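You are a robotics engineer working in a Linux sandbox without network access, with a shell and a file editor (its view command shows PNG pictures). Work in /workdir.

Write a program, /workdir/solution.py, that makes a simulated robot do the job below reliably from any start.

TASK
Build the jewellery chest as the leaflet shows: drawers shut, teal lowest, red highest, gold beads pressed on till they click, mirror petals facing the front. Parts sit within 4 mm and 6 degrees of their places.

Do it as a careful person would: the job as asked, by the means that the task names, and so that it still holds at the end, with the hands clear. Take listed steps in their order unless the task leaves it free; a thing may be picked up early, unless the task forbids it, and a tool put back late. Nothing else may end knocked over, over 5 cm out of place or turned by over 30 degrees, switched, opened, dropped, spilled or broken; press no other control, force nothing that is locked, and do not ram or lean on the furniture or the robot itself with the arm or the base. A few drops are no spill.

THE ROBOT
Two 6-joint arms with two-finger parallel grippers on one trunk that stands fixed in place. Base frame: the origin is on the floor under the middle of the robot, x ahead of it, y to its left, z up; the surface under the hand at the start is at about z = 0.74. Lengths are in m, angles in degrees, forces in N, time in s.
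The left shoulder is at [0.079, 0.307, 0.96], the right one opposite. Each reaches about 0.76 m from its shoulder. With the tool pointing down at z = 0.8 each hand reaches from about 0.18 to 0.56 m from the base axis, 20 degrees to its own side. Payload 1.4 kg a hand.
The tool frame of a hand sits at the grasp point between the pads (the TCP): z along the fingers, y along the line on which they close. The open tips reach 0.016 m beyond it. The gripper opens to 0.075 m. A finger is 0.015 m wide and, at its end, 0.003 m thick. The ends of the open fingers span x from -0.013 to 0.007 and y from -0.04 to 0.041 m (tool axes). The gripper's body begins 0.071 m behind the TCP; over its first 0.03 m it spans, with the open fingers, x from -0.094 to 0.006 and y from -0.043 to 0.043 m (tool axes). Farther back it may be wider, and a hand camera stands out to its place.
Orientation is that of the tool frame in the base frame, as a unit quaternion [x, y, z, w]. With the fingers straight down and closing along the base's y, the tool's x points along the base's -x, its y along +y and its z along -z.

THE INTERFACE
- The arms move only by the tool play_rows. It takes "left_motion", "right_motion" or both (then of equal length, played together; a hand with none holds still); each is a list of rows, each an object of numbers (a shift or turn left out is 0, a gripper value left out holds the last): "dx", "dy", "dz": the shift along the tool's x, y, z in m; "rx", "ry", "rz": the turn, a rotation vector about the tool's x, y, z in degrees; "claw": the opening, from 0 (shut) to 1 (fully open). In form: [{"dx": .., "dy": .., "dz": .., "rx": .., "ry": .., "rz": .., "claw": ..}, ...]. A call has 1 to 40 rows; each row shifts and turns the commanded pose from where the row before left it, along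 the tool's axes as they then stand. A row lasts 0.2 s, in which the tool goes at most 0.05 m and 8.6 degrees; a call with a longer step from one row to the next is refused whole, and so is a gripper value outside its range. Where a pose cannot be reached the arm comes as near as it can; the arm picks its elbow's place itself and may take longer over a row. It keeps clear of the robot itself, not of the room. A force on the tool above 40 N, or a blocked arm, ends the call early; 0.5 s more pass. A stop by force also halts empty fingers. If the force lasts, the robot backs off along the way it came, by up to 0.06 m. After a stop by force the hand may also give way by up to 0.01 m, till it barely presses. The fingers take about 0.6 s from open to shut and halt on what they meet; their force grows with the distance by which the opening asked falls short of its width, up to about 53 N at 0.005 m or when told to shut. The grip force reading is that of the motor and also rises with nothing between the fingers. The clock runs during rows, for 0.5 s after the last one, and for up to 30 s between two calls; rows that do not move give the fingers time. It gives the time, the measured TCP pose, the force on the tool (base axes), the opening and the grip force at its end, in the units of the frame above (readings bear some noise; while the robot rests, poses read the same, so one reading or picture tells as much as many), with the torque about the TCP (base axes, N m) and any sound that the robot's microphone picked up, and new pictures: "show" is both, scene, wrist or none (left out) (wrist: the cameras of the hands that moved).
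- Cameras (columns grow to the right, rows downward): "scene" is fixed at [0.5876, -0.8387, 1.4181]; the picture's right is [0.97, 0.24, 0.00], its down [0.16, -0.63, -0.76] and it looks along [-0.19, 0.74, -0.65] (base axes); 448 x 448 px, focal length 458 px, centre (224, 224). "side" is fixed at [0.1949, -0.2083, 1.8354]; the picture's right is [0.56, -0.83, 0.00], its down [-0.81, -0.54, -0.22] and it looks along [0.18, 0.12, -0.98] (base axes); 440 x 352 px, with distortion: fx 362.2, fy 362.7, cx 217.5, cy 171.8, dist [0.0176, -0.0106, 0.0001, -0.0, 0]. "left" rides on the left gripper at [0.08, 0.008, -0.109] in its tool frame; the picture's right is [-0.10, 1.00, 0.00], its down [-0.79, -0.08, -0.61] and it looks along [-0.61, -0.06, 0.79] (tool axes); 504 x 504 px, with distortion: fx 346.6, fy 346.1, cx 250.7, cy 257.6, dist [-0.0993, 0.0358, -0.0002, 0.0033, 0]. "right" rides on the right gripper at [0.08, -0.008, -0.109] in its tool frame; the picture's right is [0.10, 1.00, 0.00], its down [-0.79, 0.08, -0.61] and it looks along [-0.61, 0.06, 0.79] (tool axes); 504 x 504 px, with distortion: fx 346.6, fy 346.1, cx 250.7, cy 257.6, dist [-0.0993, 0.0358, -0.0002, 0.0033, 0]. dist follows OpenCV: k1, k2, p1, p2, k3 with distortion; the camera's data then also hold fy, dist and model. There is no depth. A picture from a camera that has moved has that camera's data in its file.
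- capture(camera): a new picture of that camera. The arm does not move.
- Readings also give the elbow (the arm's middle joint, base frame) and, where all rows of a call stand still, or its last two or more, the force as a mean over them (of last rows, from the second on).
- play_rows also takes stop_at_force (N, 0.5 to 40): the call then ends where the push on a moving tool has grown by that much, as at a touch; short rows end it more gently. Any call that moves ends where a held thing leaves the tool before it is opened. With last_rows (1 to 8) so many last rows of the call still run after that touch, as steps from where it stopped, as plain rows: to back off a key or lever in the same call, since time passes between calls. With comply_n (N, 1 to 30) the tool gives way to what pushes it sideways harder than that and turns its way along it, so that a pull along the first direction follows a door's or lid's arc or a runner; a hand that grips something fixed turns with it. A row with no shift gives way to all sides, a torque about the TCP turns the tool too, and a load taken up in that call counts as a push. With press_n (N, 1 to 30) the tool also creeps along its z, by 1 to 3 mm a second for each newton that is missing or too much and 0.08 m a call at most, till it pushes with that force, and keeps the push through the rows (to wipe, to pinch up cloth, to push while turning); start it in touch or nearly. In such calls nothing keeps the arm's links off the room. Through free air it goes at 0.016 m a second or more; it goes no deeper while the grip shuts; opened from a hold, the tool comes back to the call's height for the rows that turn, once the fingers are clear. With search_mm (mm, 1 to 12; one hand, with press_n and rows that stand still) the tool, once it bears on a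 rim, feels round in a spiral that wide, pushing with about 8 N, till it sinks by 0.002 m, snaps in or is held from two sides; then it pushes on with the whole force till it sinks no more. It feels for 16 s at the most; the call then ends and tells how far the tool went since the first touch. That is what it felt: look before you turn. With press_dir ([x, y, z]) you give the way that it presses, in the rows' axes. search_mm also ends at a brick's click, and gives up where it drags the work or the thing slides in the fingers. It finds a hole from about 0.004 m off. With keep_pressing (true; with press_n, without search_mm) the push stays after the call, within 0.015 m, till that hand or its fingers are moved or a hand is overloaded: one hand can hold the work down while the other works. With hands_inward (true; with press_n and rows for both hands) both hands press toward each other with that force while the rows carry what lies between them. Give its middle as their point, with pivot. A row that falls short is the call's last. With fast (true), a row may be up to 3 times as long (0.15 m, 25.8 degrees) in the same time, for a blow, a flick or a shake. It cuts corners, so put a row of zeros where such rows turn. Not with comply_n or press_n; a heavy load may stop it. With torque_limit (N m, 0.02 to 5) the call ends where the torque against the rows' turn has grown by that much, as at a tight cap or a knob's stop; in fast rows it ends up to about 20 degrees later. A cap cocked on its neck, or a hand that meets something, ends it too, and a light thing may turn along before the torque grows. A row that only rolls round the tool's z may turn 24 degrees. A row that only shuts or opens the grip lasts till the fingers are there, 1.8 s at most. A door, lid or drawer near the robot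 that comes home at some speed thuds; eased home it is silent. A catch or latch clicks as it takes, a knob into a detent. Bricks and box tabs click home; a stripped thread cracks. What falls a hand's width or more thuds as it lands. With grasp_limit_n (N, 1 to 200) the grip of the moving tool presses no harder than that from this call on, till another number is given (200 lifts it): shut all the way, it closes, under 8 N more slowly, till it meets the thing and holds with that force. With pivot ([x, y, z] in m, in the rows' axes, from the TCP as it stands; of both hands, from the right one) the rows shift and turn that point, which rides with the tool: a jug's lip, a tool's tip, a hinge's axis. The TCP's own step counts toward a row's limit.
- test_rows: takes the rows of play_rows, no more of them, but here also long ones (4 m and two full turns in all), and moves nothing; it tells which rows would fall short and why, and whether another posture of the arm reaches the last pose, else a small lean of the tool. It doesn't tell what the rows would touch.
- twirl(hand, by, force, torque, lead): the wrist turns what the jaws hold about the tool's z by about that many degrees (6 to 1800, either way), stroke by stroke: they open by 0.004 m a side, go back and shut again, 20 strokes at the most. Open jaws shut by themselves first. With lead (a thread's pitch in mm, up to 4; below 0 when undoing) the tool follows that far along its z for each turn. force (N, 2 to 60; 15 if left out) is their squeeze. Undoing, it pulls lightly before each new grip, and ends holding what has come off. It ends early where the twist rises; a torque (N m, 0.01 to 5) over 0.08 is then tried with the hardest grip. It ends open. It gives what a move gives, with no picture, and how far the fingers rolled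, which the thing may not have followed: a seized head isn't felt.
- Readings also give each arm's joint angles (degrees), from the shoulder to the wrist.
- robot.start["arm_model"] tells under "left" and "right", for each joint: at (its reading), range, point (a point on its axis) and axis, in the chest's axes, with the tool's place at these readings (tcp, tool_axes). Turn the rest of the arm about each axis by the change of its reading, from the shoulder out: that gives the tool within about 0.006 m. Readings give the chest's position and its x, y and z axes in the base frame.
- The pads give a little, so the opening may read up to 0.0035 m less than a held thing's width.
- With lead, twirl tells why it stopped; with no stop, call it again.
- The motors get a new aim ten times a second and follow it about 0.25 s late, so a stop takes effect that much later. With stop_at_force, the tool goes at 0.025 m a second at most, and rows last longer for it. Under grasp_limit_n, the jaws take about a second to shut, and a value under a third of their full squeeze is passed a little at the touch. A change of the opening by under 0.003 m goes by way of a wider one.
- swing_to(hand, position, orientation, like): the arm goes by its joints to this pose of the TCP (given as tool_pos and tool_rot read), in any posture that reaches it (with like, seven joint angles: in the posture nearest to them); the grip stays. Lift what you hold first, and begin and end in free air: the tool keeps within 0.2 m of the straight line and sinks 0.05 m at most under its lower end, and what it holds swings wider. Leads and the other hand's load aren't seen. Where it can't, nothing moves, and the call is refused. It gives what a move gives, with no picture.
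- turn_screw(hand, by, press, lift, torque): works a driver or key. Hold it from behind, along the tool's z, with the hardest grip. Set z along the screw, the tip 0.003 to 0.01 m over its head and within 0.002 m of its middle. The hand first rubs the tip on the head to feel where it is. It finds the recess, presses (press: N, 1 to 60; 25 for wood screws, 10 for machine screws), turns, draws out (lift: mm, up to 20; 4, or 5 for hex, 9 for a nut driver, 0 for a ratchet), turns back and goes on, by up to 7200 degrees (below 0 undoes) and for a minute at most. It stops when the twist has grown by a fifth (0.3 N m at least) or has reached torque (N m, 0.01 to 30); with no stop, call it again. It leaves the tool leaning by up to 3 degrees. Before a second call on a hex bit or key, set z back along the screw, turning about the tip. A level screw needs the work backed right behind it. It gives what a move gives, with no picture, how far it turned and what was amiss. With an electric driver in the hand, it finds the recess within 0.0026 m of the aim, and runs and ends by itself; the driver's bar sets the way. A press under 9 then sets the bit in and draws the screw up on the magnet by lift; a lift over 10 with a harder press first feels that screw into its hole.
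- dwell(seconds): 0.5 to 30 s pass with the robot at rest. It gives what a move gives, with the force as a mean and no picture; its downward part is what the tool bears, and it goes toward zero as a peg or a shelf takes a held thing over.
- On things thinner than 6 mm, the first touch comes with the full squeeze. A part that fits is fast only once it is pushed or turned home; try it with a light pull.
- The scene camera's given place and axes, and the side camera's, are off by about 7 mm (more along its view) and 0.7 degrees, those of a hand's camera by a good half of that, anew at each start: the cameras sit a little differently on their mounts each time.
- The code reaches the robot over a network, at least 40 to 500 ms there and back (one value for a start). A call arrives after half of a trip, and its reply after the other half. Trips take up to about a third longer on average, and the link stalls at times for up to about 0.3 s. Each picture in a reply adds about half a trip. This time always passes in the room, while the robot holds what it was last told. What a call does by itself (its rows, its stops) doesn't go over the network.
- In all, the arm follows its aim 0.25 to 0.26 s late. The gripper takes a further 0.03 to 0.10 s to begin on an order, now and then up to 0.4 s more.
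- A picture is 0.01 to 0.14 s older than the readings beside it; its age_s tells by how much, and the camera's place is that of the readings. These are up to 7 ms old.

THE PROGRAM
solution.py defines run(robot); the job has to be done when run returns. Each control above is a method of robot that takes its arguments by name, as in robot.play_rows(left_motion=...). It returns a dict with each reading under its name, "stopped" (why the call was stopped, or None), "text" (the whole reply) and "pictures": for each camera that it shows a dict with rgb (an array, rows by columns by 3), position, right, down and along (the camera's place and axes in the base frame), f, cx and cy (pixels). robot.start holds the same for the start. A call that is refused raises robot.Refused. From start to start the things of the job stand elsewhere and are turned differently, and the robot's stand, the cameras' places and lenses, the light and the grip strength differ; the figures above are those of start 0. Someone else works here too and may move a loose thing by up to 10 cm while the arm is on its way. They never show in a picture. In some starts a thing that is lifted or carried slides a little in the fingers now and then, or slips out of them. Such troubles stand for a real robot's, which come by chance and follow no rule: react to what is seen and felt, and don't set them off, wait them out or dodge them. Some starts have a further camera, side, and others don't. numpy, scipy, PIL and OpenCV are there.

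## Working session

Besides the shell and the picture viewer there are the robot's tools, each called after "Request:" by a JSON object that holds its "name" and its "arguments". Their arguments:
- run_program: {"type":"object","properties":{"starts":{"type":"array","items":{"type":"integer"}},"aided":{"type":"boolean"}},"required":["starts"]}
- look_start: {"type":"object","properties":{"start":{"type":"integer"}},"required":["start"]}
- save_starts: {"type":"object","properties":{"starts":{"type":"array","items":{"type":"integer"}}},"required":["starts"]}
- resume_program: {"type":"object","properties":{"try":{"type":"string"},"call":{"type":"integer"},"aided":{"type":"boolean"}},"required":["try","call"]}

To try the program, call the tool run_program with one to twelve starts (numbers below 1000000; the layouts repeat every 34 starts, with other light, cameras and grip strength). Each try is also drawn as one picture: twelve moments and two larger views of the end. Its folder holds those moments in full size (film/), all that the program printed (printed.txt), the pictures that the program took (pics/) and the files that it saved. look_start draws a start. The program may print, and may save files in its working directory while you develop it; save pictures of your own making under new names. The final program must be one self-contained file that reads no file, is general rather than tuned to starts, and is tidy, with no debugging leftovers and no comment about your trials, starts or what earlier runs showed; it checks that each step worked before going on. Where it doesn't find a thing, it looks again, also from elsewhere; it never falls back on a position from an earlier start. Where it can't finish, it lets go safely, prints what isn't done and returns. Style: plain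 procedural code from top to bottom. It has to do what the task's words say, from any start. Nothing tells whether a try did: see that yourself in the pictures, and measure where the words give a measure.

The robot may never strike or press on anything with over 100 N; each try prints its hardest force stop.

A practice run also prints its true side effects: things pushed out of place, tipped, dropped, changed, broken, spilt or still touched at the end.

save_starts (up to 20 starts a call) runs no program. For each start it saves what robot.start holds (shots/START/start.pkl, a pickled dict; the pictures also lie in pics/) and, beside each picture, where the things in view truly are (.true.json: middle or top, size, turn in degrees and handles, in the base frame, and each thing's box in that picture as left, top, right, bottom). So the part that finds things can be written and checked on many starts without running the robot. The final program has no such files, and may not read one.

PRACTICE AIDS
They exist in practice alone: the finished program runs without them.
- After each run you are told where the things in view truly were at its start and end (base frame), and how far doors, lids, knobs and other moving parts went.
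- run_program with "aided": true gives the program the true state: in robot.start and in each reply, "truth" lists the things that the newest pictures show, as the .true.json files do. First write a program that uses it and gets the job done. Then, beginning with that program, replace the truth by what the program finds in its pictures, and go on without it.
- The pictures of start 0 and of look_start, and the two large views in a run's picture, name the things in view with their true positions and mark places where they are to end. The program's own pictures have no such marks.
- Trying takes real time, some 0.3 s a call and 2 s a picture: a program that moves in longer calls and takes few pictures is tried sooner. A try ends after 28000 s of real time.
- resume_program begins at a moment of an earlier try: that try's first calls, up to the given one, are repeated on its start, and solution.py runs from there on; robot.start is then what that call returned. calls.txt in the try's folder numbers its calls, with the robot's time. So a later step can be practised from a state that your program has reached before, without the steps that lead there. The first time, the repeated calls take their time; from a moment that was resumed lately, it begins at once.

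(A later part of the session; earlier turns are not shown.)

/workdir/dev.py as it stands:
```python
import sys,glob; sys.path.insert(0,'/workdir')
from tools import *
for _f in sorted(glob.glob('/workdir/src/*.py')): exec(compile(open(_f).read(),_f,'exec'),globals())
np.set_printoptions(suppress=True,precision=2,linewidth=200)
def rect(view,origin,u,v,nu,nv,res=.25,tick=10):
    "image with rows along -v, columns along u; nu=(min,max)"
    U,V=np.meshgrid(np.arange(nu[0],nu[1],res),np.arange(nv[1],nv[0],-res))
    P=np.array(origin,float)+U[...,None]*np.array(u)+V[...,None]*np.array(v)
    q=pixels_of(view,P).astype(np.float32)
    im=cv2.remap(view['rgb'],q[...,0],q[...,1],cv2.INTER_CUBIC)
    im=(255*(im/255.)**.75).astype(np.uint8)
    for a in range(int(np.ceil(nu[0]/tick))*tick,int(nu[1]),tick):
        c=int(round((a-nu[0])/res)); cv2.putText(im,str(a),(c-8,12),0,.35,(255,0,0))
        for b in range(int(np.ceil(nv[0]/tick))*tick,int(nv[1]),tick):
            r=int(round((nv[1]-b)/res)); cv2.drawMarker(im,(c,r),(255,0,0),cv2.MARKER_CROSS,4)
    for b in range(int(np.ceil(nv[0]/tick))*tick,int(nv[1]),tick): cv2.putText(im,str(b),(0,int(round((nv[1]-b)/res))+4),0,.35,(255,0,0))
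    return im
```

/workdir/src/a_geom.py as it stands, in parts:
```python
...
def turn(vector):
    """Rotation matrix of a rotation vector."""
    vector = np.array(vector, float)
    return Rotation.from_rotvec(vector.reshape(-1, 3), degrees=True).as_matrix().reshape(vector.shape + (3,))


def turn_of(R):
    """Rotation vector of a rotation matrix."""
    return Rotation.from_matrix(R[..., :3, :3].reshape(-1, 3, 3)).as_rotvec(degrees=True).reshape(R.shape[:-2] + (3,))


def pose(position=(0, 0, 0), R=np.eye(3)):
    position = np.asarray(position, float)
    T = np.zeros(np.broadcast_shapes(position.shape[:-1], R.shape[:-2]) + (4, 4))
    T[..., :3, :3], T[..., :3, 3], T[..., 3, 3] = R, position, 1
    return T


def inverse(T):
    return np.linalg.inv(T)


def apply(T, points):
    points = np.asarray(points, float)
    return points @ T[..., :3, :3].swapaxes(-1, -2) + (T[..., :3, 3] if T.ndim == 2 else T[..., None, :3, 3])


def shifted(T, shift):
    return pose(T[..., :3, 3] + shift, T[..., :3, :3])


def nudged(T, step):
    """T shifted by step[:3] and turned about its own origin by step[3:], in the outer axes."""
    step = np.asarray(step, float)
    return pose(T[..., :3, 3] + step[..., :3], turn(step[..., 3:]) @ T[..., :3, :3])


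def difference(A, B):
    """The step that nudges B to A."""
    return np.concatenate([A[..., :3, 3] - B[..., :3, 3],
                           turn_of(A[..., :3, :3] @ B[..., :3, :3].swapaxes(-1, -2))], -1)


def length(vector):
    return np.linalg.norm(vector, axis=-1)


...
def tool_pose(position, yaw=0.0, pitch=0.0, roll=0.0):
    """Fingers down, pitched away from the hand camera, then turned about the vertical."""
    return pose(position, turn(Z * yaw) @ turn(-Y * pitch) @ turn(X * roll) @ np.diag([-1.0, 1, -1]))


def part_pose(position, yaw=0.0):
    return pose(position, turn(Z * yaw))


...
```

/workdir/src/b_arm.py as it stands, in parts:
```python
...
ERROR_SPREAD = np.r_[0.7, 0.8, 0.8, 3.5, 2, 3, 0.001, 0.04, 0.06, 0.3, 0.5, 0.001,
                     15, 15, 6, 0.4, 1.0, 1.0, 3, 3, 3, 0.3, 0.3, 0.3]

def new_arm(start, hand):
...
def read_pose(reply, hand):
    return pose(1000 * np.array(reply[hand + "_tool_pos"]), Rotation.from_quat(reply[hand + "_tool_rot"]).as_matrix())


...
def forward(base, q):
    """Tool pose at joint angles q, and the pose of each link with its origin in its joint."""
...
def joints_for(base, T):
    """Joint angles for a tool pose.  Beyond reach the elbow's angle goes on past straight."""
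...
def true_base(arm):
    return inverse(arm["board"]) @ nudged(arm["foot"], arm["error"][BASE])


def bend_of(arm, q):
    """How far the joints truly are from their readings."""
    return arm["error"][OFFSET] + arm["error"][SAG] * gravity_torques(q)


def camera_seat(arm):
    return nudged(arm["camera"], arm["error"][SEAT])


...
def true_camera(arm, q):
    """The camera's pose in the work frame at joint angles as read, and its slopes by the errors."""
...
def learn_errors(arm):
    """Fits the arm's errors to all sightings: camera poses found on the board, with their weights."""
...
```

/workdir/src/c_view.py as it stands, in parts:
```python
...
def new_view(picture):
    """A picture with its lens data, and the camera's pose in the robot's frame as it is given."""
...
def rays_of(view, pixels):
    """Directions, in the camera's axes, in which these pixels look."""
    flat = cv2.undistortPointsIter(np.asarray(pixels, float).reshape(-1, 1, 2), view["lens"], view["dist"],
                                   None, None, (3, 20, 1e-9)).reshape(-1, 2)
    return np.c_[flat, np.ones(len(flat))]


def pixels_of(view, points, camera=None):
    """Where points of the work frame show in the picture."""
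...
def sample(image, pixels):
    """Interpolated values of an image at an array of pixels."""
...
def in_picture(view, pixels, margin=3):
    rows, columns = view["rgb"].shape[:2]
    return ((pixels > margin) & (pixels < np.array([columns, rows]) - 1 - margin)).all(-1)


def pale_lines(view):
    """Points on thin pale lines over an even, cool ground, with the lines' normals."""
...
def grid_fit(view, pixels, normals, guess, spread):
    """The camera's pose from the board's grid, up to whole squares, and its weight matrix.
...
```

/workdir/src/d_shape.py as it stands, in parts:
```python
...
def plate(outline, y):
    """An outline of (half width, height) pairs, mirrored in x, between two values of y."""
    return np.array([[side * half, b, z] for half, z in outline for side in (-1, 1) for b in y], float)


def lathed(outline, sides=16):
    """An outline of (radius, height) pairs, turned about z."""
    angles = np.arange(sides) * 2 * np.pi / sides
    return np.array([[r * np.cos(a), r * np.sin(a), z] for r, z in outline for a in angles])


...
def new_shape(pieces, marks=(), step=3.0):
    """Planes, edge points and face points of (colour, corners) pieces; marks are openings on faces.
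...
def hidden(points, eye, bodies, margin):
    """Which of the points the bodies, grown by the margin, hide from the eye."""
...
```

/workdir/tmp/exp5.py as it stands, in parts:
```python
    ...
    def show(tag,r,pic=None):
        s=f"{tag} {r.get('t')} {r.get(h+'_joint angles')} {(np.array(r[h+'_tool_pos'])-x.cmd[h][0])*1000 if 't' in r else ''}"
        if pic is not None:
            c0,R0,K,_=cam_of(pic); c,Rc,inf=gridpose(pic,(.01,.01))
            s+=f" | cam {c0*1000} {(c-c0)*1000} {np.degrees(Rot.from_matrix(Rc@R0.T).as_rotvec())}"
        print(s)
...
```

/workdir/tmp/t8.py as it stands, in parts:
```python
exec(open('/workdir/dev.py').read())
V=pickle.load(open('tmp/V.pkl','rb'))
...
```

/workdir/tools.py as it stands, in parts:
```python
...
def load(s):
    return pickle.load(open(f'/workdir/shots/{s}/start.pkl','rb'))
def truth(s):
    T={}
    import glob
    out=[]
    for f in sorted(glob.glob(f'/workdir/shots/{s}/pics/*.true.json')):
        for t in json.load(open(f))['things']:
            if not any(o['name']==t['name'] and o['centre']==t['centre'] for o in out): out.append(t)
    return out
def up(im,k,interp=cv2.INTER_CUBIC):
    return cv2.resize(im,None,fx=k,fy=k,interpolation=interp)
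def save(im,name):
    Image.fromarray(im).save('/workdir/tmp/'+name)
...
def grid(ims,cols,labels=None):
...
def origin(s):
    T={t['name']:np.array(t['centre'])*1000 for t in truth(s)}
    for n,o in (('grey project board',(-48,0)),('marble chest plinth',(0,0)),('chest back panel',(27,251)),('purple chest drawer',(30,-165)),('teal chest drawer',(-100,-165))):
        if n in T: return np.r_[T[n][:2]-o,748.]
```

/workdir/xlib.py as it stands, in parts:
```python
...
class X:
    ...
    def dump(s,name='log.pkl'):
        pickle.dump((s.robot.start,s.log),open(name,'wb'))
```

View /workdir/tmp/a.png

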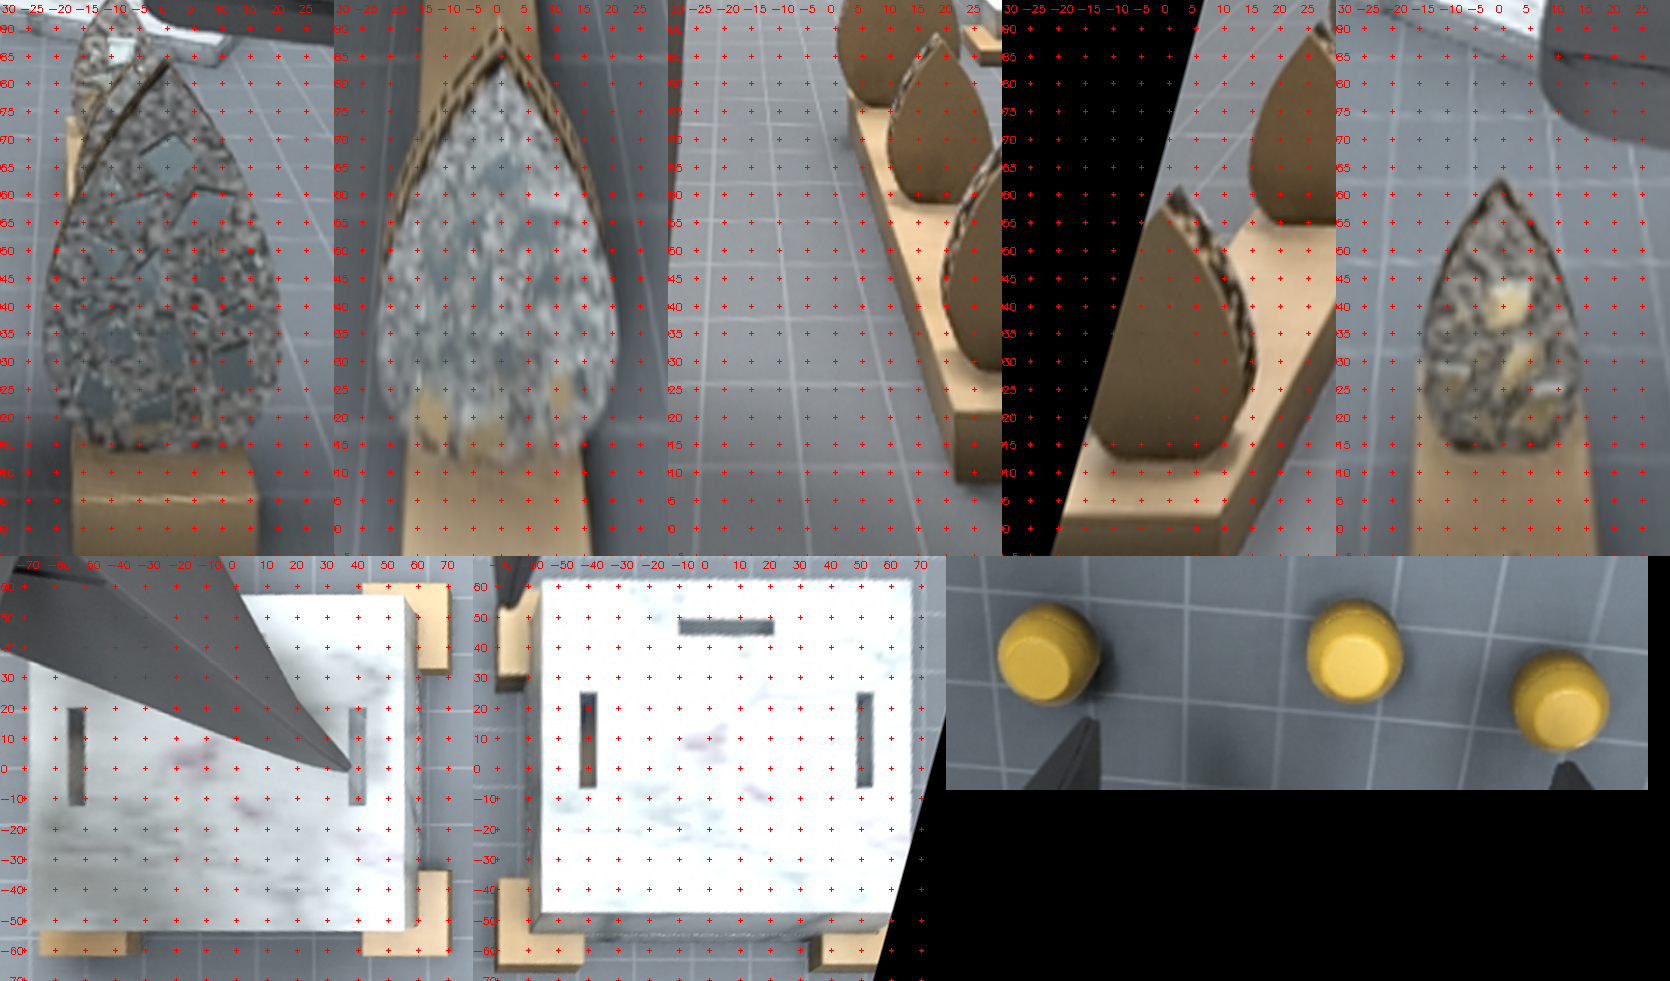

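```bash
cd /workdir; cat > src/e_parts.py <<'E'


# ---------------------------------------------------------------- the kit and the hands

def jig_shape():
    arms = (((53, 64), (41, 70)), ((35, 53), (59, 70)))
    return new_shape([("card", box(a * np.array(x), b * np.array(y), (0, 10))) for x, y in arms for a in (-1, 1) for b in (-1, 1)]
                     + [("card", box((2, 52), (122, 264), (0, 17))), ("card", box((-129, -97), (122, 264), (0, 13)))])


def plinth_shape():
    slots = [((-13.5, 16.5), (41.35, 46.65)), ((-13.5, 16.5), (-46.65, -41.35)), ((34.35, 39.65), (-15, 15))]
    return new_shape([("marble", box((-52, 52), (-58, 58), (0, 22)))], [("slot", box(x, y, (21.95, 22.05))) for x, y in slots])


def panel_shape(half, runners):
    pieces = [("panel", box((-half, half), (-2.5, 2.5), (0, 108.5))),
              ("card", plate([(14.5, 0), (14.5, -11), (12, -14.5)], (-2.2, 2.2))),
              ("card", plate([(14.5, 108.5), (14.5, 112), (12, 115.5)], (-2.2, 2.2)))]
    return new_shape(pieces + [("card", box((-31, 31), (-9.5, -2.5), (z - 4, z))) for z in runners])


def top_shape():
    return new_shape([("marble", box((-47, 47), (-55, 55), (0, 11))), ("gold", box((9, 27), (-50, 50), (11, 22)))],
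                     [("slot", box((15.25, 20.75), (y - 6.5, y + 6.5), (21.95, 22.05))) for y in (-36.5, 0, 36.5)])


def drawer_shape(colour):
    sides = [np.array([[x, side * y, z] for x, y in ((0, 37), (0, 40), (63, 40), (66.5, 37.5), (66.5, 37)) for z in (0.5, 30.5)])
             for side in (-1, 1)]
    peg = apply(pose((-5, 0, 16.5), turn(-Y * 90)), lathed([(3, 0), (3, 8), (2, 9.5)], 8))
    return new_shape([(colour, box((-5, 0), (-45, 45), (0, 33))), ("card", box((63.5, 66.5), (-37, 37), (0.5, 30.5))),
                      ("card", box((0, 63.5), (-37, 37), (0.5, 3.5))), ("card", peg)] + [("card", side) for side in sides])


def petal_shape(scale):
    outline = scale * np.array([(10, 0), (15, 2.5), (18.5, 6.5), (20.5, 12.5), (21.3, 20), (20.5, 31.5), (18, 41.5),
                                (13.5, 51.5), (7, 61.5), (0.3, 69)])
    return new_shape([("petal", plate(outline, (-3, 2.5))), ("card", plate([(6, 0), (6, -8), (4.5, -10.5)], (-2.2, 2.2)))])


def finger_shape(side):
    outline = [(16, -5, 3, 3), (-71, -60, 6, 25)]
    return new_shape([("hand", np.array([[x, side * y, z] for z, low, high, thick in outline for x in (low, high) for y in (0, thick)], float))],
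                     step=4)


SHAPES = {
    "jig": jig_shape(), "plinth": plinth_shape(), "side": panel_shape(38, (36, 72)), "back": panel_shape(40.5, ()),
    "top": top_shape(), "teal": drawer_shape("teal"), "purple": drawer_shape("purple"), "red": drawer_shape("red"),
    "bead": new_shape([("gold", lathed([(5.7, -7.5), (8, -4.5), (9, -1.5), (9, 1.5), (8, 4.5), (5.7, 7.5)]))]),
    "tall": petal_shape(1.0), "short": petal_shape(0.66),
}
FINGERS = {side: finger_shape(side) for side in (-1, 1)}
PALM = new_shape([("hand", box((-94, 6), (-48, 48), (-101, -71))), ("hand", box((-80, -8), (-36, 36), (-205, -101))),
                  ("hand", box((6, 100), (-20, 20), (-135, -112)))], step=7)

# Where the kit is laid out: shape, place and turn.  Whatever can move is looked for before use.
LAYOUT = {
    "jig": ("jig", (0, 0, 0), 0), "plinth": ("plinth", (0, 0, 0), 0),
    "first side panel": ("side", (27, 135, 17.5), 0), "second side panel": ("side", (27, 193, 17.5), 0),
    "back panel": ("back", (27, 251, 17.5), 0),
    "tall petal": ("tall", (-113, 135, 13), 0), "first short petal": ("short", (-113, 193, 13), 0),
    "second short petal": ("short", (-113, 251, 13), 0),
    "teal drawer": ("teal", (-128, -165, 0), 0), "purple drawer": ("purple", (2, -165, 0), 0), "red drawer": ("red", (2, -295, 0), 0),
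}
E
cat > src/f_move.py <<'E'


# ---------------------------------------------------------------- moving

FRICTION = np.array([0.2, 0.5, 0.6, 0.6, 0.4, 0.4])
STILL = {}


def new_world(robot):
    world = {"robot": robot, "arms": {hand: new_arm(robot.start, hand) for hand in HANDS},
             "parts": {name: {"shape": SHAPES[shape], "pose": part_pose(place, yaw), "holder": None}
                       for name, (shape, place, yaw) in LAYOUT.items()}}
    note(world, robot.start)
    for arm in world["arms"].values():
        arm.update(aim=arm["q"], local=np.eye(4), board=pose((500, 0, 748)))
    return world


def note(world, reply):
    world["reply"] = reply
    for hand, arm in world["arms"].items():
        arm["q"], arm["gap"] = joints_for(arm["foot"], read_pose(reply, hand)), 1000 * reply[hand + "_finger_gap"]
    return reply


def tool_at(arm, q=None):
    """The tool's true pose in the work frame at joint angles as read, by default the present ones."""
    q = arm["q"] if q is None else q
    return forward(arm["local"] @ true_base(arm), q + bend_of(arm, q))[0]


def joints_to(arm, T):
    """The joint readings at which the tool truly is at T."""
    q = joints_for(arm["local"] @ true_base(arm), T)
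    return q - bend_of(arm, q - bend_of(arm, q))


def hand_bodies(T, gap):
    return [(PALM, T)] + [(FINGERS[side], T @ pose(Y * side * gap / 2)) for side in (-1, 1)]


def paced(arm, corners, speed):
    """Joint angles row by row along a path in joint space, easing in and out; speed in mm a row."""
    dense = np.vstack([np.linspace(a, b, 12, endpoint=False) for a, b in zip(corners[:-1], corners[1:])] + [corners[-1]])
    poses = forward(arm["foot"], dense)[0]
    steps = difference(poses[1:], poses[:-1])
    rows = np.r_[0, np.cumsum(np.maximum(length(steps[:, :3]), 5.5 * length(steps[:, 3:])) / speed + 1e-9)]
    count = int(np.ceil(rows[-1])) + 2
    shares = np.cumsum(np.minimum(np.minimum(np.arange(count), np.arange(count)[::-1]) + 1, 3))
    return np.stack([np.interp(shares / shares[-1] * rows[-1], rows, column) for column in dense.T], 1)


def play(world, hand, aims, claw=None, **options):
    """Commands these joint angles, one a row.  Tells whether all rows were played."""
    arm = world["arms"][hand]
    for first in range(0, len(aims), 40):
        chunk, lag = np.array(aims[first:first + 40]), arm["aim"] - arm["q"]
        poses = forward(arm["foot"], np.vstack([arm["aim"], chunk]))[0]
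        rows = [dict(zip(("dx", "dy", "dz", "rx", "ry", "rz"), map(float, np.r_[step[:3, 3] / 1000, turn_of(step)])))
                for step in inverse(poses[:-1]) @ poses[1:]]
        if claw is not None:
            rows[0]["claw"] = float(np.clip(claw / 75, 0, 1))
        reply = note(world, world["robot"].play_rows(**{hand + "_motion": rows}, **options))
        if reply["stopped"] or "short" in reply["text"]:
            dense = np.vstack([np.linspace(a, b, 10) for a, b in zip([arm["aim"]] + list(chunk), chunk)])
            arm["aim"] = dense[length(dense - arm["q"] - lag).argmin()]
            return False
        arm["aim"] = chunk[-1]
    return True


def resync(world, hand):
    """Sets the commanded pose anew to where the hand is; for free air only."""
    arm = world["arms"][hand]
    T, arm["aim"] = forward(arm["foot"], arm["q"])[0], arm["q"]
    note(world, world["robot"].swing_to(hand=hand, position=(T[:3, 3] / 1000).tolist(), like=world["reply"][hand + "_joint angles"],
                                        orientation=Rotation.from_matrix(T[:3, :3]).as_quat().tolist()))


def line(arm, T, start=None):
    """Joint readings along the straight way of the tool to T."""
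    start = tool_at(arm) if start is None else start
    return joints_to(arm, nudged(start, np.linspace(0, 1, 9)[:, None] * difference(T, start)))


def glide(world, hand, T, speed=12, claw=None, **options):
    """Moves the tool straight to T, leading each joint by its friction."""
    arm = world["arms"][hand]
    way = line(arm, T)
    lead = FRICTION * np.clip(np.diff(way, axis=0) / 0.02, -1, 1)
    return play(world, hand, paced(arm, np.vstack([arm["aim"], way[0] + lead[0], way[1:] + lead]), speed), claw, **options)
E
cat > src/g_look.py <<'E'


# ---------------------------------------------------------------- looking

LOCAL_DOUBT = np.diag([0.8, 0.8, 0.5, 0.1, 0.1, 0.15]) ** 2


def pose_of(world, name):
    part = world["parts"][name]
    return part["pose"] if part["holder"] is None else tool_at(world["arms"][part["holder"]]) @ part["pose"]


def part_bodies(world, but=()):
    return [(part["shape"], pose_of(world, name)) for name, part in world["parts"].items() if name not in but]


def add_tones(world, view, ground):
    """Brightness, warmth and greenness of each pixel against the colour of the board."""
    if ground is not None:
        world[view["camera"] + " ground"] = ground
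    tone = view["log"] - world.get(view["camera"] + " ground", np.median(view["log"], (0, 1))).astype(np.float32)
    view["light"], view["warm"], view["green"] = tone.mean(2), tone[..., 0] - tone[..., 2], tone[..., 1] - tone[..., ::2].mean(2)


def ramp(values, low, high):
    return np.clip((values - low) / (high - low), 0, 1)


def whole_squares(world, view, spread):
    """The shift of the camera by whole squares that puts the plinth and its jig where they show."""
    white = ramp(view["light"], 0.15, 0.4) * ramp(view["warm"], 0.5, 0.35)
    wood = ramp(view["warm"], 0.35, 0.6)
    plinth, jig = (SHAPES[name]["faces"][SHAPES[name]["faces"][:, 1, 2] > 0.9, 0] for name in ("plinth", "jig"))
    around = np.array([[x, y, 0] for x in range(-95, 100, 6) for y in range(-100, 101, 6) if abs(x + 3) > 78 or abs(y) > 80], float)
    reach = np.arange(-np.ceil(3 * spread / GRID), np.ceil(3 * spread / GRID) + 1) * GRID
    shifts = np.array([[x, y, 0] for x in reach for y in reach])
    free = np.ones(white.shape, np.float32)
    for shape, T in view["hand"]:
        cv2.fillConvexPoly(free, cv2.convexHull(pixels_of(view, apply(T, shape["corners"][:8])).astype(np.int32)), 0)
    scores = np.zeros(len(shifts))
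    for points, image in ((plinth, white), (jig[np.abs(jig[:, 1]) < 80], wood), (around, 1 - np.maximum(white, wood))):
        pixels = pixels_of(view, points - shifts[:, None])
        seen = in_picture(view, pixels) * sample(free, pixels)
        scores += (seen * (2 * sample(image, pixels) - 1)).mean(1)
    second, best = np.argsort(scores)[-2:]
    return shifts[best] if scores[best] > 1.2 and scores[best] > scores[second] + 0.15 else None


def look(world, hand, learn=True):
    """A picture from this hand, placed by the board's grid; what that shows corrects the arm's model."""
    arm = world["arms"][hand]
    view = new_view(world["robot"].capture(camera=hand)["pictures"][hand])
    q = arm["q"] = joints_for(arm["foot"], view["given"] @ inverse(arm["camera"]))
    camera, A = true_camera(arm, q)
    doubt = A @ arm["doubt"] @ A.T + LOCAL_DOUBT
    spread = np.sqrt(np.diag(doubt))
    view.update(camera=hand, pose=arm["local"] @ camera, placed=False, gap=arm["gap"])
    view["hand"] = hand_bodies(view["pose"] @ inverse(camera_seat(arm)), arm["gap"])
    pixels, normals = pale_lines(view)
    rays, eye = rays_of(view, pixels) @ view["pose"][:3, :3].T, view["pose"][:3, 3]
    spots = eye + rays * eye[2] / np.maximum(-rays[:, 2:], 0.01)
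    keep = (np.abs(spots[:, :2] - (-48, 0)) < (155, 405) + 2 * spread[:2]).all(1)
    keep &= ~hidden(spots, eye, view["hand"] + (part_bodies(world) if spread[:2].max() < 10 else []), 1.0)
    pixels, normals = pixels[keep], normals[keep]
    found = grid_fit(view, pixels, normals, view["pose"], (max(2, spread[2]), max(0.4, spread[3:].max())))
    add_tones(world, view, np.median(sample(view["log"], pixels + 3.5 * normals), 0) if found else None)
    if found and spread[:2].max() > 3.5:
        view.update(pose=found[0], hand=hand_bodies(found[0] @ inverse(camera_seat(arm)), arm["gap"]))
        shift = whole_squares(world, view, spread[:2].max())
        found = None if shift is None else (shifted(found[0], shift), found[1])
    if found:
        seen, weight = found[0], found[1] / 4 + 1e-6 * np.eye(6)
        if learn:
            arm["sightings"].append((q, seen, np.linalg.inv(np.linalg.inv(weight) + LOCAL_DOUBT)))
            learn_errors(arm)
            camera = true_camera(arm, q)[0]
        view["miss"] = difference(seen, view["pose"])
        view["pose"] = nudged(camera, np.linalg.solve(weight + np.linalg.inv(doubt), weight @ difference(seen, camera)))
        arm["local"], view["placed"] = view["pose"] @ inverse(camera), True
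    view["hand"] = hand_bodies(view["pose"] @ inverse(camera_seat(arm)), arm["gap"])
    return view
E
sed -i 's/                     15, 15, 6, 0.4, 1.0, 1.0, 3, 3, 3, 0.3, 0.3, 0.3\]/                     80, 100, 8, 0.5, 1.0, 1.5, 3, 3, 3, 0.3, 0.3, 0.3]/' src/b_arm.py
cat > tmp/t10.py <<'E'
exec(open('/workdir/dev.py').read())
exec(open('src/g_look.py').read().replace("    return shifts[best] if","    print('   score',scores[[best,second]],end=' ')\n    return shifts[best] if"))
import time
class R:
    def __init__(s,st): s.start=st
    def capture(s,camera): return s.start
for s in range(40):
    w=new_world(R(load(s)))
    for h in HANDS:
        t=time.time(); v=look(w,h)
        print(s,h[0],v['placed'],(v['pose'][:3,3]+origin(s)-v['given'][:3,3]).round(0) if v['placed'] else '',end=' | ' if h=='left' else '\n')
print(time.time()-t)
E
python tmp/t10.py
```

```text
   score [0.38 0.3 ] 0 l False  |    score [1.18 0.57] 0 r False 
   score [1.16 0.38] 1 l False  |    score [1.33 0.58] 1 r True [ 0. -6. 16.]
   score [0.47 0.39] 2 l False  |    score [1.11 0.32] 2 r False 
   score [0.49 0.37] 3 l False  |    score [1.3 0.5] 3 r True [-2. -2.  6.]
   score [0.38 0.35] 4 l False  |    score [1.11 0.47] 4 r False 
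   score [0.29 0.25] 5 l False  |    score [1.41 0.51] 5 r True [-3.  1.  4.]
   score [0.22 0.16] 6 l False  |    score [1.55 0.62] 6 r True [ -8. -10.  -1.]
   score [0.66 0.37] 7 l False  |    score [1.33 0.66] 7 r True [-10.   6.  -7.]
   score [0.46 0.41] 8 l False  |    score [1.05 0.51] 8 r False 
   score [0.28 0.26] 9 l False  |    score [1.26 0.69] 9 r True [ 0. -2.  6.]
   score [0.6  0.33] 10 l False  |    score [0.99 0.53] 10 r False 
   score [0.29 0.22] 11 l False  |    score [1.22 0.39] 11 r True [-4.  6.  6.]
   score [0.71 0.4 ] 12 l False  |    score [0.42 0.33] 12 r False 
   score [0.43 0.3 ] 13 l False  |    score [1.17 0.48] 13 r False 
   score [0.61 0.3 ] 14 l False  |    score [1.03 0.3 ] 14 r False 
   score [0.37 0.33] 15 l False  |    score [0.66 0.44] 15 r False 
   score [0.96 0.27] 16 l False  |    score [1.29 0.5 ] 16 r True [-3.  7.  1.]
   score [0.78 0.33] 17 l False  |    score [1.39 0.57] 17 r True [ 0.  1. -7.]
   score [0.62 0.38] 18 l False  |    score [1.31 0.56] 18 r True [-3. -6. -3.]
   score [0.31 0.24] 19 l False  |    score [1.48 0.55] 19 r True [ 1.  0. -2.]
   score [0.4  0.29] 20 l False  |    score [1.14 0.42] 20 r False 
   score [0.45 0.33] 21 l False  |    score [1.44 0.55] 21 r True [-13.  -1.  -8.]
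   score [0.33 0.33] 22 l False  |    score [1.1  0.49] 22 r False 
   score [0.35 0.34] 23 l False  |    score [0.95 0.45] 23 r False 
   score [1.24 0.4 ] 24 l True [-13.   5.  -9.] |    score [0.46 0.34] 24 r False 
   score [0.4  0.32] 25 l False  |    score [1.33 0.52] 25 r True [ 5.  0. -1.]
   score [0.99 0.44] 26 l False  |    score [1.14 0.68] 26 r False 
   score [0.53 0.39] 27 l False  |    score [1.55 0.8 ] 27 r True [-7.  1. -2.]
   score [0.42 0.35] 28 l False  |    score [1.56 0.67] 28 r True [ 3. -4.  4.]
   score [0.74 0.44] 29 l False  |    score [1.25 0.52] 29 r True [ 9.  4. -1.]
   score [1.   0.34] 30 l False  |    score [1.41 0.57] 30 r True [-3.  0.  6.]
   score [0.28 0.28] 31 l False  |    score [1.27 0.51] 31 r True [ 9. -2.  2.]
   score [1.31 0.67] 32 l True [-1. -5. -8.] |    score [1.17 0.35] 32 r False 
   score [1.34 0.63] 33 l True [ 2. -4. -2.] |    score [1.43 0.5 ] 33 r True [-9.  3. -5.]
   score [0.35 0.28] 34 l False  |    score [1.1  0.46] 34 r False 
   score [0.44 0.39] 35 l False  |    score [1.28 0.44] 35 r True [-4. -5.  9.]
   score [0.77 0.49] 36 l False  |    score [1.35 0.71] 36 r True [ -2.   5. -13.]
   score [0.5  0.34] 37 l False  |    score [1.37 0.5 ] 37 r True [ 2. -0.  2.]
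   score [0.36 0.31] 38 l False  |    score [0.73 0.5 ] 38 r False 
   score [0.42 0.32] 39 l False  |    score [1.38 0.53] 39 r True [-1.  0. -5.]
0.43752312660217285
```

```bash
cd /workdir; sed -i 's/scores\[best\] > 1.2 and scores\[best\] > scores\[second\] + 0.15/scores[best] > 0.8 and scores[best] > scores[second] + 0.3/' src/g_look.py; python -c "
exec(open('dev.py').read())
for s in range(0,34,2):
    st=load(s); print(s,st['left_tool_pos'],st['right_tool_pos'],st['left_tool_rot'],[ (np.array(t['centre'])*1000-origin(s),t['size'],t['yaw']) for t in truth(s) if 'leaf' in t['name']])
"
cat > build.py <<'E'
import sys,glob
src=''.join(open(f).read() for f in sorted(glob.glob('/workdir/src/*.py')))
for f in sys.argv[1:]: src+='\n\n'+open(f).read()
compile(src,'solution.py','exec')
open('/workdir/solution.py','w').write(src)
print(len(src.split('\n')),'lines')
E
cat > tmp/devlog.py <<'E'
import pickle, traceback, time
np.set_printoptions(suppress=True,precision=2,linewidth=200)
VIEWS=[]
_look=look
def look(world,hand,*a,**k):
    v=_look(world,hand,*a,**k); arm=world['arms'][hand]
    VIEWS.append({**{k:v[k] for k in('rgb','pose','lens','dist','camera','placed','gap')},'ground':world.get(hand+' ground'),'tool':{h:tool_at(world['arms'][h]) for h in HANDS},
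      'gaps':{h:world['arms'][h]['gap'] for h in HANDS},'seat':camera_seat(arm),'given':v['given'],'parts':{n:(pose_of(world,n),p['holder']) for n,p in world['parts'].items()}})
    print(f' look#{len(VIEWS)-1}',hand,v['placed'],v.get('miss'),'tool',tool_at(arm)[:3,3])
    return v
def said(world):
    r=world['reply']; return [l for l in r['text'].split('\n') if l and not l.startswith(('left_','right_','t:','chest','left joints','right joints','truth'))]
def show_truth(world,*keys):
    for t in world['reply'].get('truth',[]):
        if any(k in t['name'] for k in keys): print('   truth',t['name'],t['centre'],t['size'],t['yaw'],t['tilt'],t['foot_top_z'])
_run=run
def run(robot):
    try: _run(robot)
    except Exception: traceback.print_exc(); print(traceback.format_exc())
    pickle.dump(VIEWS,open('views.pkl','wb'))
E
cat > tmp/exp6.py <<'E'
def swing(world,hand,*Ts,speed=30,claw=None):
    arm=world['arms'][hand]; arm['local']=np.eye(4)
    qs=[joints_to(arm,T) for T in Ts]
    for q in qs:
        if q[2]<-52 or (q<LIMITS[:,0]).any() or (q>LIMITS[:,1]).any(): print('LIMIT',hand,q)
    ok=play(world,hand,np.vstack([paced(arm,np.array([arm['aim']]+qs),speed),qs[-1]]),claw)
    if not ok: print('swing stopped',said(world))
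def park(world,hand):
    arm=world['arms'][hand]; s=1 if hand=='left' else -1
    swing(world,hand,inverse(arm['board'])@tool_pose((300,s*330,1000)))
def survey(world):
    L,R=(world['arms'][h] for h in HANDS)
    for h in HANDS: resync(world,h)
    park(world,'left')
    swing(world,'right',tool_pose((-110,-80,230))); look(world,'right')
    L['usual'][12:14]=L['error'][12:14]=R['error'][12:14]; L['spread'][12:14]=25; L['doubt']=np.diag(L['spread']**2)
    for T in (tool_pose((-70,-40,150),20,10),tool_pose((-60,-70,170),70,15),tool_pose((-120,-200,110),-20,0),tool_pose((-60,-260,140),0,35),tool_pose((-150,-300,130),-40,-10)):
        swing(world,'right',T); look(world,'right')
    park(world,'right')
    for T in (tool_pose((-110,90,230)),tool_pose((-70,40,190),-20,10),tool_pose((-80,80,190),-70,15),tool_pose((-90,200,180),0,30),tool_pose((-80,370,150),20,0),tool_pose((-130,330,160),-50,10)):
        swing(world,'left',T); look(world,'left')
    for h in HANDS: print(h,world['arms'][h]['error'],'\n',np.sqrt(np.diag(world['arms'][h]['doubt'])))
def run(robot):
    world=new_world(robot); survey(world); L,R=(world['arms'][h] for h in HANDS)
    def err(arm,T): return difference(tool_at(arm),T)
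    park(world,'left')
    for h,T in (('right',tool_pose((0,-44,150),0,40)),('left',tool_pose((0,44,170),0,40)),('left',tool_pose((37,0,190),-90,55))):
        arm=world['arms'][h]
        if h=='left': park(world,'right')
        for mode in ('integrate','dither','uni'):
            swing(world,h,shifted(T,(-20,0,50)),T); want=joints_to(arm,T); print(h,mode,want,err(arm,T))
            sense=np.where(joints_to(arm,shifted(T,-5*Z))-want>-0.01,1,-1); aim=want+(sense*FRICTION if mode=='uni' else 0)
            for k in range(4):
                if mode=='integrate': aim=aim+want-arm['q']; play(world,h,[aim,aim])
                if mode=='dither':
                    if k: aim=aim+want-arm['q']
                    play(world,h,[aim+FRICTION*a*(-1)**i for i,a in enumerate(np.linspace(2,.5,16))]+[aim])
                if mode=='uni':
                    if k: aim=aim+want-arm['q']
                    play(world,h,[aim-a*sense*FRICTION for a in (2.8,2.8,1,.6,.3,.1,0)])
                print('   ',err(arm,T),'q',arm['q']-want,'lag',arm['aim']-arm['q'])
            note(world,robot.dwell(seconds=3)); print('   dwell',err(arm,T))
            for k in range(1,4):
                Tk=shifted(T,-7*k*Z); play(world,h,np.linspace(arm['aim'],arm['aim']+joints_to(arm,Tk)-joints_to(arm,shifted(Tk,7*Z)),5)[1:]); print('   down',err(arm,Tk))
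        look(world,h)
    # fingers seen from the side
    park(world,'left')
    swing(world,'left',tool_pose((-130,60,150),0,0),tool_pose((-130,40,70),0,0)); look(world,'left')
    swing(world,'right',tool_pose((-130,-90,150),90,30),tool_pose((-130,-60,90),90,30)); look(world,'right')
    play(world,'left',[L['aim']]*3,0); look(world,'left'); look(world,'right')
    swing(world,'left',tool_pose((-130,40,70),60,0)); look(world,'left'); look(world,'right')
    swing(world,'left',tool_pose((-130,50,70),-90,0)); look(world,'left'); look(world,'right')
    swing(world,'right',tool_pose((-130,-140,130),90,45)); look(world,'right')
    swing(world,'left',tool_pose((-130,50,70),0,0),claw=75); look(world,'left'); look(world,'right')
E
python build.py tmp/exp6.py tmp/devlog.py
```

```text
0 [0.2989, 0.4039, 0.9706] [0.3066, -0.2486, 0.9698] [-0.003, 1.0, 0.007, 0.002] []
2 [0.2857, 0.4264, 0.967] [0.3217, -0.2268, 0.9697] [-0.001, 1.0, 0.005, 0.0] []
4 [0.2974, 0.4046, 0.969] [0.3038, -0.2859, 1.0317] [-0.001, 1.0, 0.005, 0.0] []
6 [0.3039, 0.3895, 0.9682] [0.2849, -0.2725, 1.0147] [-0.001, 1.0, 0.007, -0.002] []
8 [0.2709, 0.4509, 0.9675] [0.2949, -0.1568, 1.0028] [-0.001, 1.0, 0.004, -0.002] []
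10 [0.2978, 0.1501, 1.0044] [0.3093, -0.1267, 0.9697] [0.0, 1.0, -0.004, 0.001] []
12 [0.2225, 0.5007, 1.0102] [0.2902, -0.4152, 0.9951] [-0.002, 1.0, 0.006, -0.003] []
14 [0.3181, 0.105, 0.97] [0.3678, -0.1977, 0.9694] [0.0, 1.0, 0.001, 0.002] [(array([248., -80., 125.]), [0.42, 0.193, 0.265], -88.0)]
16 [0.317, 0.1038, 0.9699] [0.3004, -0.1424, 1.01] [0.001, 1.0, -0.002, 0.0] []
18 [0.3124, 0.1185, 0.9707] [0.3215, -0.0892, 0.9695] [0.002, 1.0, -0.006, 0.004] [(array([230., -54., 125.]), [0.42, 0.193, 0.265], -90.0)]
20 [0.2863, 0.4249, 0.9676] [0.3318, -0.2136, 0.9695] [-0.001, 1.0, 0.006, 0.001] []
22 [0.2593, 0.4683, 0.9693] [0.3141, -0.1144, 0.9697] [-0.001, 1.0, 0.007, 0.0] []
24 [0.3239, 0.2184, 0.9942] [0.2785, -0.4337, 0.9661] [0.001, 1.0, -0.001, -0.009] []
26 [0.306, 0.1319, 0.9939] [0.3032, -0.1381, 0.9696] [0.002, 1.0, -0.003, 0.0] []
28 [0.2953, 0.4078, 0.9679] [0.2778, -0.1858, 1.0145] [-0.001, 1.0, 0.005, -0.002] []
30 [0.2611, 0.0832, 1.0224] [0.3263, -0.2223, 1.0101] [0.001, 1.0, 0.001, 0.002] [(array([242.,  30., 125.]), [0.42, 0.193, 0.265], -87.0)]
32 [0.3167, 0.1073, 0.9695] [0.3253, -0.2237, 0.9699] [0.001, 1.0, 0.002, 0.0] [(array([256., -16., 125.]), [0.42, 0.193, 0.265], -84.0)]
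735 lines
```

Request:
{"name": "run_program", "arguments": {"starts": [0]}}

```text
start 0: the program ran to its end; ended at 45 s after 31 calls; force stops 0; side effects: none; picture: runs/009_start0/film.png
truly, at the start (base frame, m): chest side panel middle [0.53, -0.018, 0.816], turned 0.0 degrees; chest side panel middle [0.53, 0.04, 0.816], turned 0.0 degrees; chest back panel middle [0.53, 0.101, 0.816], turned 0.0 degrees; marble chest top middle [0.409, 0.253, 0.759], turned -28.0 degrees; teal chest drawer middle [0.403, -0.315, 0.765], turned -90.0 degrees; purple chest drawer middle [0.533, -0.315, 0.765], turned -90.0 degrees; red chest drawer middle [0.533, -0.445, 0.765], turned -90.0 degrees; tall crest petal middle [0.391, -0.016, 0.791], turned 0.0 degrees; short crest petal middle [0.39, 0.042, 0.779], turned 0.0 degrees; short crest petal middle [0.39, 0.1, 0.779], turned 0.0 degrees; gold drawer bead middle [0.395, -0.415, 0.755], turned -90.0 degrees; gold drawer bead middle [0.389, -0.456, 0.755], turned -72.0 degrees; gold drawer bead middle [0.395, -0.515, 0.755], turned -90.0 degrees; grey project board middle [0.455, -0.15, 0.753], turned -90.0 degrees; marble chest plinth middle [0.503, -0.15, 0.759], turned -90.0 degrees
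truly, at the end (base frame, m): chest side panel middle [0.53, -0.018, 0.816], turned 0.0 degrees; chest side panel middle [0.53, 0.04, 0.816], turned 0.0 degrees; chest back panel middle [0.53, 0.101, 0.816], turned 0.0 degrees; marble chest top middle [0.409, 0.253, 0.759], turned -28.0 degrees; teal chest drawer middle [0.403, -0.315, 0.765], turned -90.0 degrees; purple chest drawer middle [0.533, -0.315, 0.765], turned -90.0 degrees; red chest drawer middle [0.533, -0.445, 0.765], turned -90.0 degrees; tall crest petal middle [0.391, -0.016, 0.791], turned 0.0 degrees; short crest petal middle [0.39, 0.042, 0.779], turned 0.0 degrees; short crest petal middle [0.39, 0.1, 0.779], turned 0.0 degrees; gold drawer bead middle [0.395, -0.415, 0.755], turned -90.0 degrees; gold drawer bead middle [0.389, -0.456, 0.755], turned -72.0 degrees; gold drawer bead middle [0.395, -0.515, 0.755], turned -90.0 degrees; marble chest plinth middle [0.503, -0.15, 0.759], turned -90.0 degrees; grey project board middle [0.455, -0.15, 0.753], turned -90.0 degrees; chest leaflet middle [0.755, -0.167, 0.873], turned -94.0 degrees
0.01   0.36   0.42  -0.41   0.22  -0.02  -0.03  -0.04] 
 [0.67 0.7  0.77 1.02 0.95 1.16 0.   0.04 0.06 0.3  0.5  0.   9.16 8.58 6.1  0.48 0.86 1.21 2.95 2.98 2.94 0.3  0.3  0.3 ]
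right [  0.1    0.62  -0.03   2.36  -1.72   1.13   0.     0.04   0.08   0.51   0.96   0.     8.01 149.61  -0.43  -0.01  -1.41   0.44  -0.7   -0.84  -1.11   0.    -0.22   0.03] 
 [0.63 0.39 0.47 0.46 0.14 0.34 0.   0.03 0.06 0.16 0.49 0.   0.88 1.09 2.69 0.1  0.13 0.65 0.72 0.99 1.53 0.1  0.1  0.29]
swing stopped ["left hand out of reach, approached as far as the arm can: row 1 (row 1: the arm can't take that pose from this posture; short by 0.007 m and 2.0 degrees)"]
swing stopped ['right hand out of reach, approached as far as the arm can: row 15 (row 15: the arm would meet the other arm; short by 0.026 m and 0.0 degrees)', 'the right wrist leant on something, up to 5 N']
right integrate [15.86 17.33 20.19 10.9  -8.47 11.85] [-17.85 -13.67  48.56  -0.54   0.9   -1.01]
Traceback (most recent call last):
  File "solution.py", line 732, in run
    try: _run(robot)
         ~~~~^^^^^^^
  File "solution.py", line 692, in run
    if mode=='integrate': aim=aim+want-arm['q']; play(world,h,[aim,aim])
                                                 ~~~~^^^^^^^^^^^^^^^^^^^
  File "solution.py", line 547, in play
    reply = note(world, world["robot"].play_rows(**{hand + "_motion": rows}, **options))
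                        ~~~~~~~~~~~~~~~~~~~~~~~~^^^^^^^^^^^^^^^^^^^^^^^^^^^^^^^^^^^^^^^
Refused: row 1 steps farther than a row can; nothing moved
Traceback (most recent call last):
  File "solution.py", line 732, in run
    try: _run(robot)
         ~~~~^^^^^^^
  File "solution.py", line 692, in run
    if mode=='integrate': aim=aim+want-arm['q']; play(world,h,[aim,aim])
                                                 ~~~~^^^^^^^^^^^^^^^^^^^
  File "solution.py", line 547, in play
    reply = note(world, world["robot"].play_rows(**{hand + "_motion": rows}, **options))
                        ~~~~~~~~~~~~~~~~~~~~~~~~^^^^^^^^^^^^^^^^^^^^^^^^^^^^^^^^^^^^^^^
Refused: row 1 steps farther than a row can; nothing moved
```

```bash
cd /workdir; head -30 runs/009_start0/printed.txt | cut -c1-260; python -c "
exec(open('dev.py').read())
V=pickle.load(open('runs/009_start0/views.pkl','rb'))
save(grid([up(v['rgb'],.5,cv2.INTER_AREA) for v in V],6,range(len(V))),'a.png')"
```

```text
LIMIT right [ 30.45  38.98 -38.3   88.58   0.01  30.47]
 look#0 right True [  0. 120.   0.   0.   0.   0.] tool [-105.74   62.97  235.9 ]
 look#1 right True [1.14 1.1  0.21 0.33 0.28 0.38] tool [-71.09 -37.79 148.96]
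 look#2 right True [ 2.26 -0.07  0.11  0.35 -0.22  0.04] tool [-60.29 -66.72 168.29]
 look#3 right True [-0.66 -0.22 -0.34  0.3   0.06  0.15] tool [-120.3  -197.87  110.04]
 look#4 right True [ 0.35  0.1  -0.49  0.   -0.08  0.06] tool [ -59.98 -259.47  138.01]
 look#5 right True [ 0.86 -1.56 -0.52 -0.12 -0.28  0.12] tool [-149.15 -300.35  129.69]
LIMIT left [ -44.44   62.16 -112.02  103.4    -0.01  -44.42]
swing stopped ['left hand out of reach, approached as far as the arm can: row 8 (row 8: joint 4 at its end (1 is at the shoulder); short by 0.011 m and 0.0 degrees)']
 look#6 left False None tool [-73.19 351.04 317.84]
LIMIT left [ -47.75   66.92 -126.     89.66    4.65  -27.37]
 look#7 left False None tool [-86.25  53.3  397.57]
LIMIT left [-46.31  64.57 -83.78  87.23  -6.01  22.99]
swing stopped ["left hand out of reach, approached as far as the arm can: row 12 (row 12: the arm can't take that pose from this posture; short by 0.014 m and 5.0 degrees)"]
 look#8 left False None tool [-73.    60.91 238.26]
swing stopped ["left hand out of reach, approached as far as the arm can: row 1 (row 1: the arm can't take that pose from this posture; short by 0.005 m and 1.0 degrees)"]
 look#9 left False None tool [-67.62  56.12 243.26]
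swing stopped ["left hand out of reach, approached as far as the arm can: row 1 (row 1: the arm can't take that pose from this posture; short by 0.008 m and 1.0 degrees)"]
 look#10 left False None tool [-65.82  55.45 250.84]
swing stopped ["left hand out of reach, approached as far as the arm can: row 1 (row 1: the arm can't take that pose from this posture; short by 0.006 m and 1.0 degrees)"]
 look#11 left True [-20.   0.   0.   0.   0.   0.] tool [-86.9   46.77 255.82]
left [  0.08  -0.03  -0.1   -3.21   0.47  -4.56   0.     0.04   0.08   0.28   1.     0.   -26.71 150.02  -3.07  -0.01   0.01   0.36   0.42  -0.41   0.22  -0.02  -0.03  -0.04] 
 [0.67 0.7  0.77 1.02 0.95 1.16 0.   0.04 0.06 0.3  0.5  0.   9.16 8.58 6.1  0.48 0.86 1.21 2.95 2.98 2.94 0.3  0.3  0.3 ]
right [  0.1    0.62  -0.03   2.36  -1.72   1.13   0.     0.04   0.08   0.51   0.96   0.     8.01 149.61  -0.43  -0.01  -1.41   0.44  -0.7   -0.84  -1.11   0.    -0.22   0.03] 
 [0.63 0.39 0.47 0.46 0.14 0.34 0.   0.03 0.06 0.16 0.49 0.   0.88 1.09 2.69 0.1  0.13 0.65 0.72 0.99 1.53 0.1  0.1  0.29]
swing stopped ["left hand out of reach, approached as far as the arm can: row 1 (row 1: the arm can't take that pose from this posture; short by 0.007 m and 2.0 degrees)"]
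swing stopped ['right hand out of reach, approached as far as the arm can: row 15 (row 15: the arm would meet the other arm; short by 0.026 m and 0.0 degrees)', 'the right wrist leant on something, up to 5 N']
right integrate [15.86 17.33 20.19 10.9  -8.47 11.85] [-17.85 -13.67  48.56  -0.54   0.9   -1.01]
Traceback (most recent call last):
  File "solution.py", line 732, in run
```

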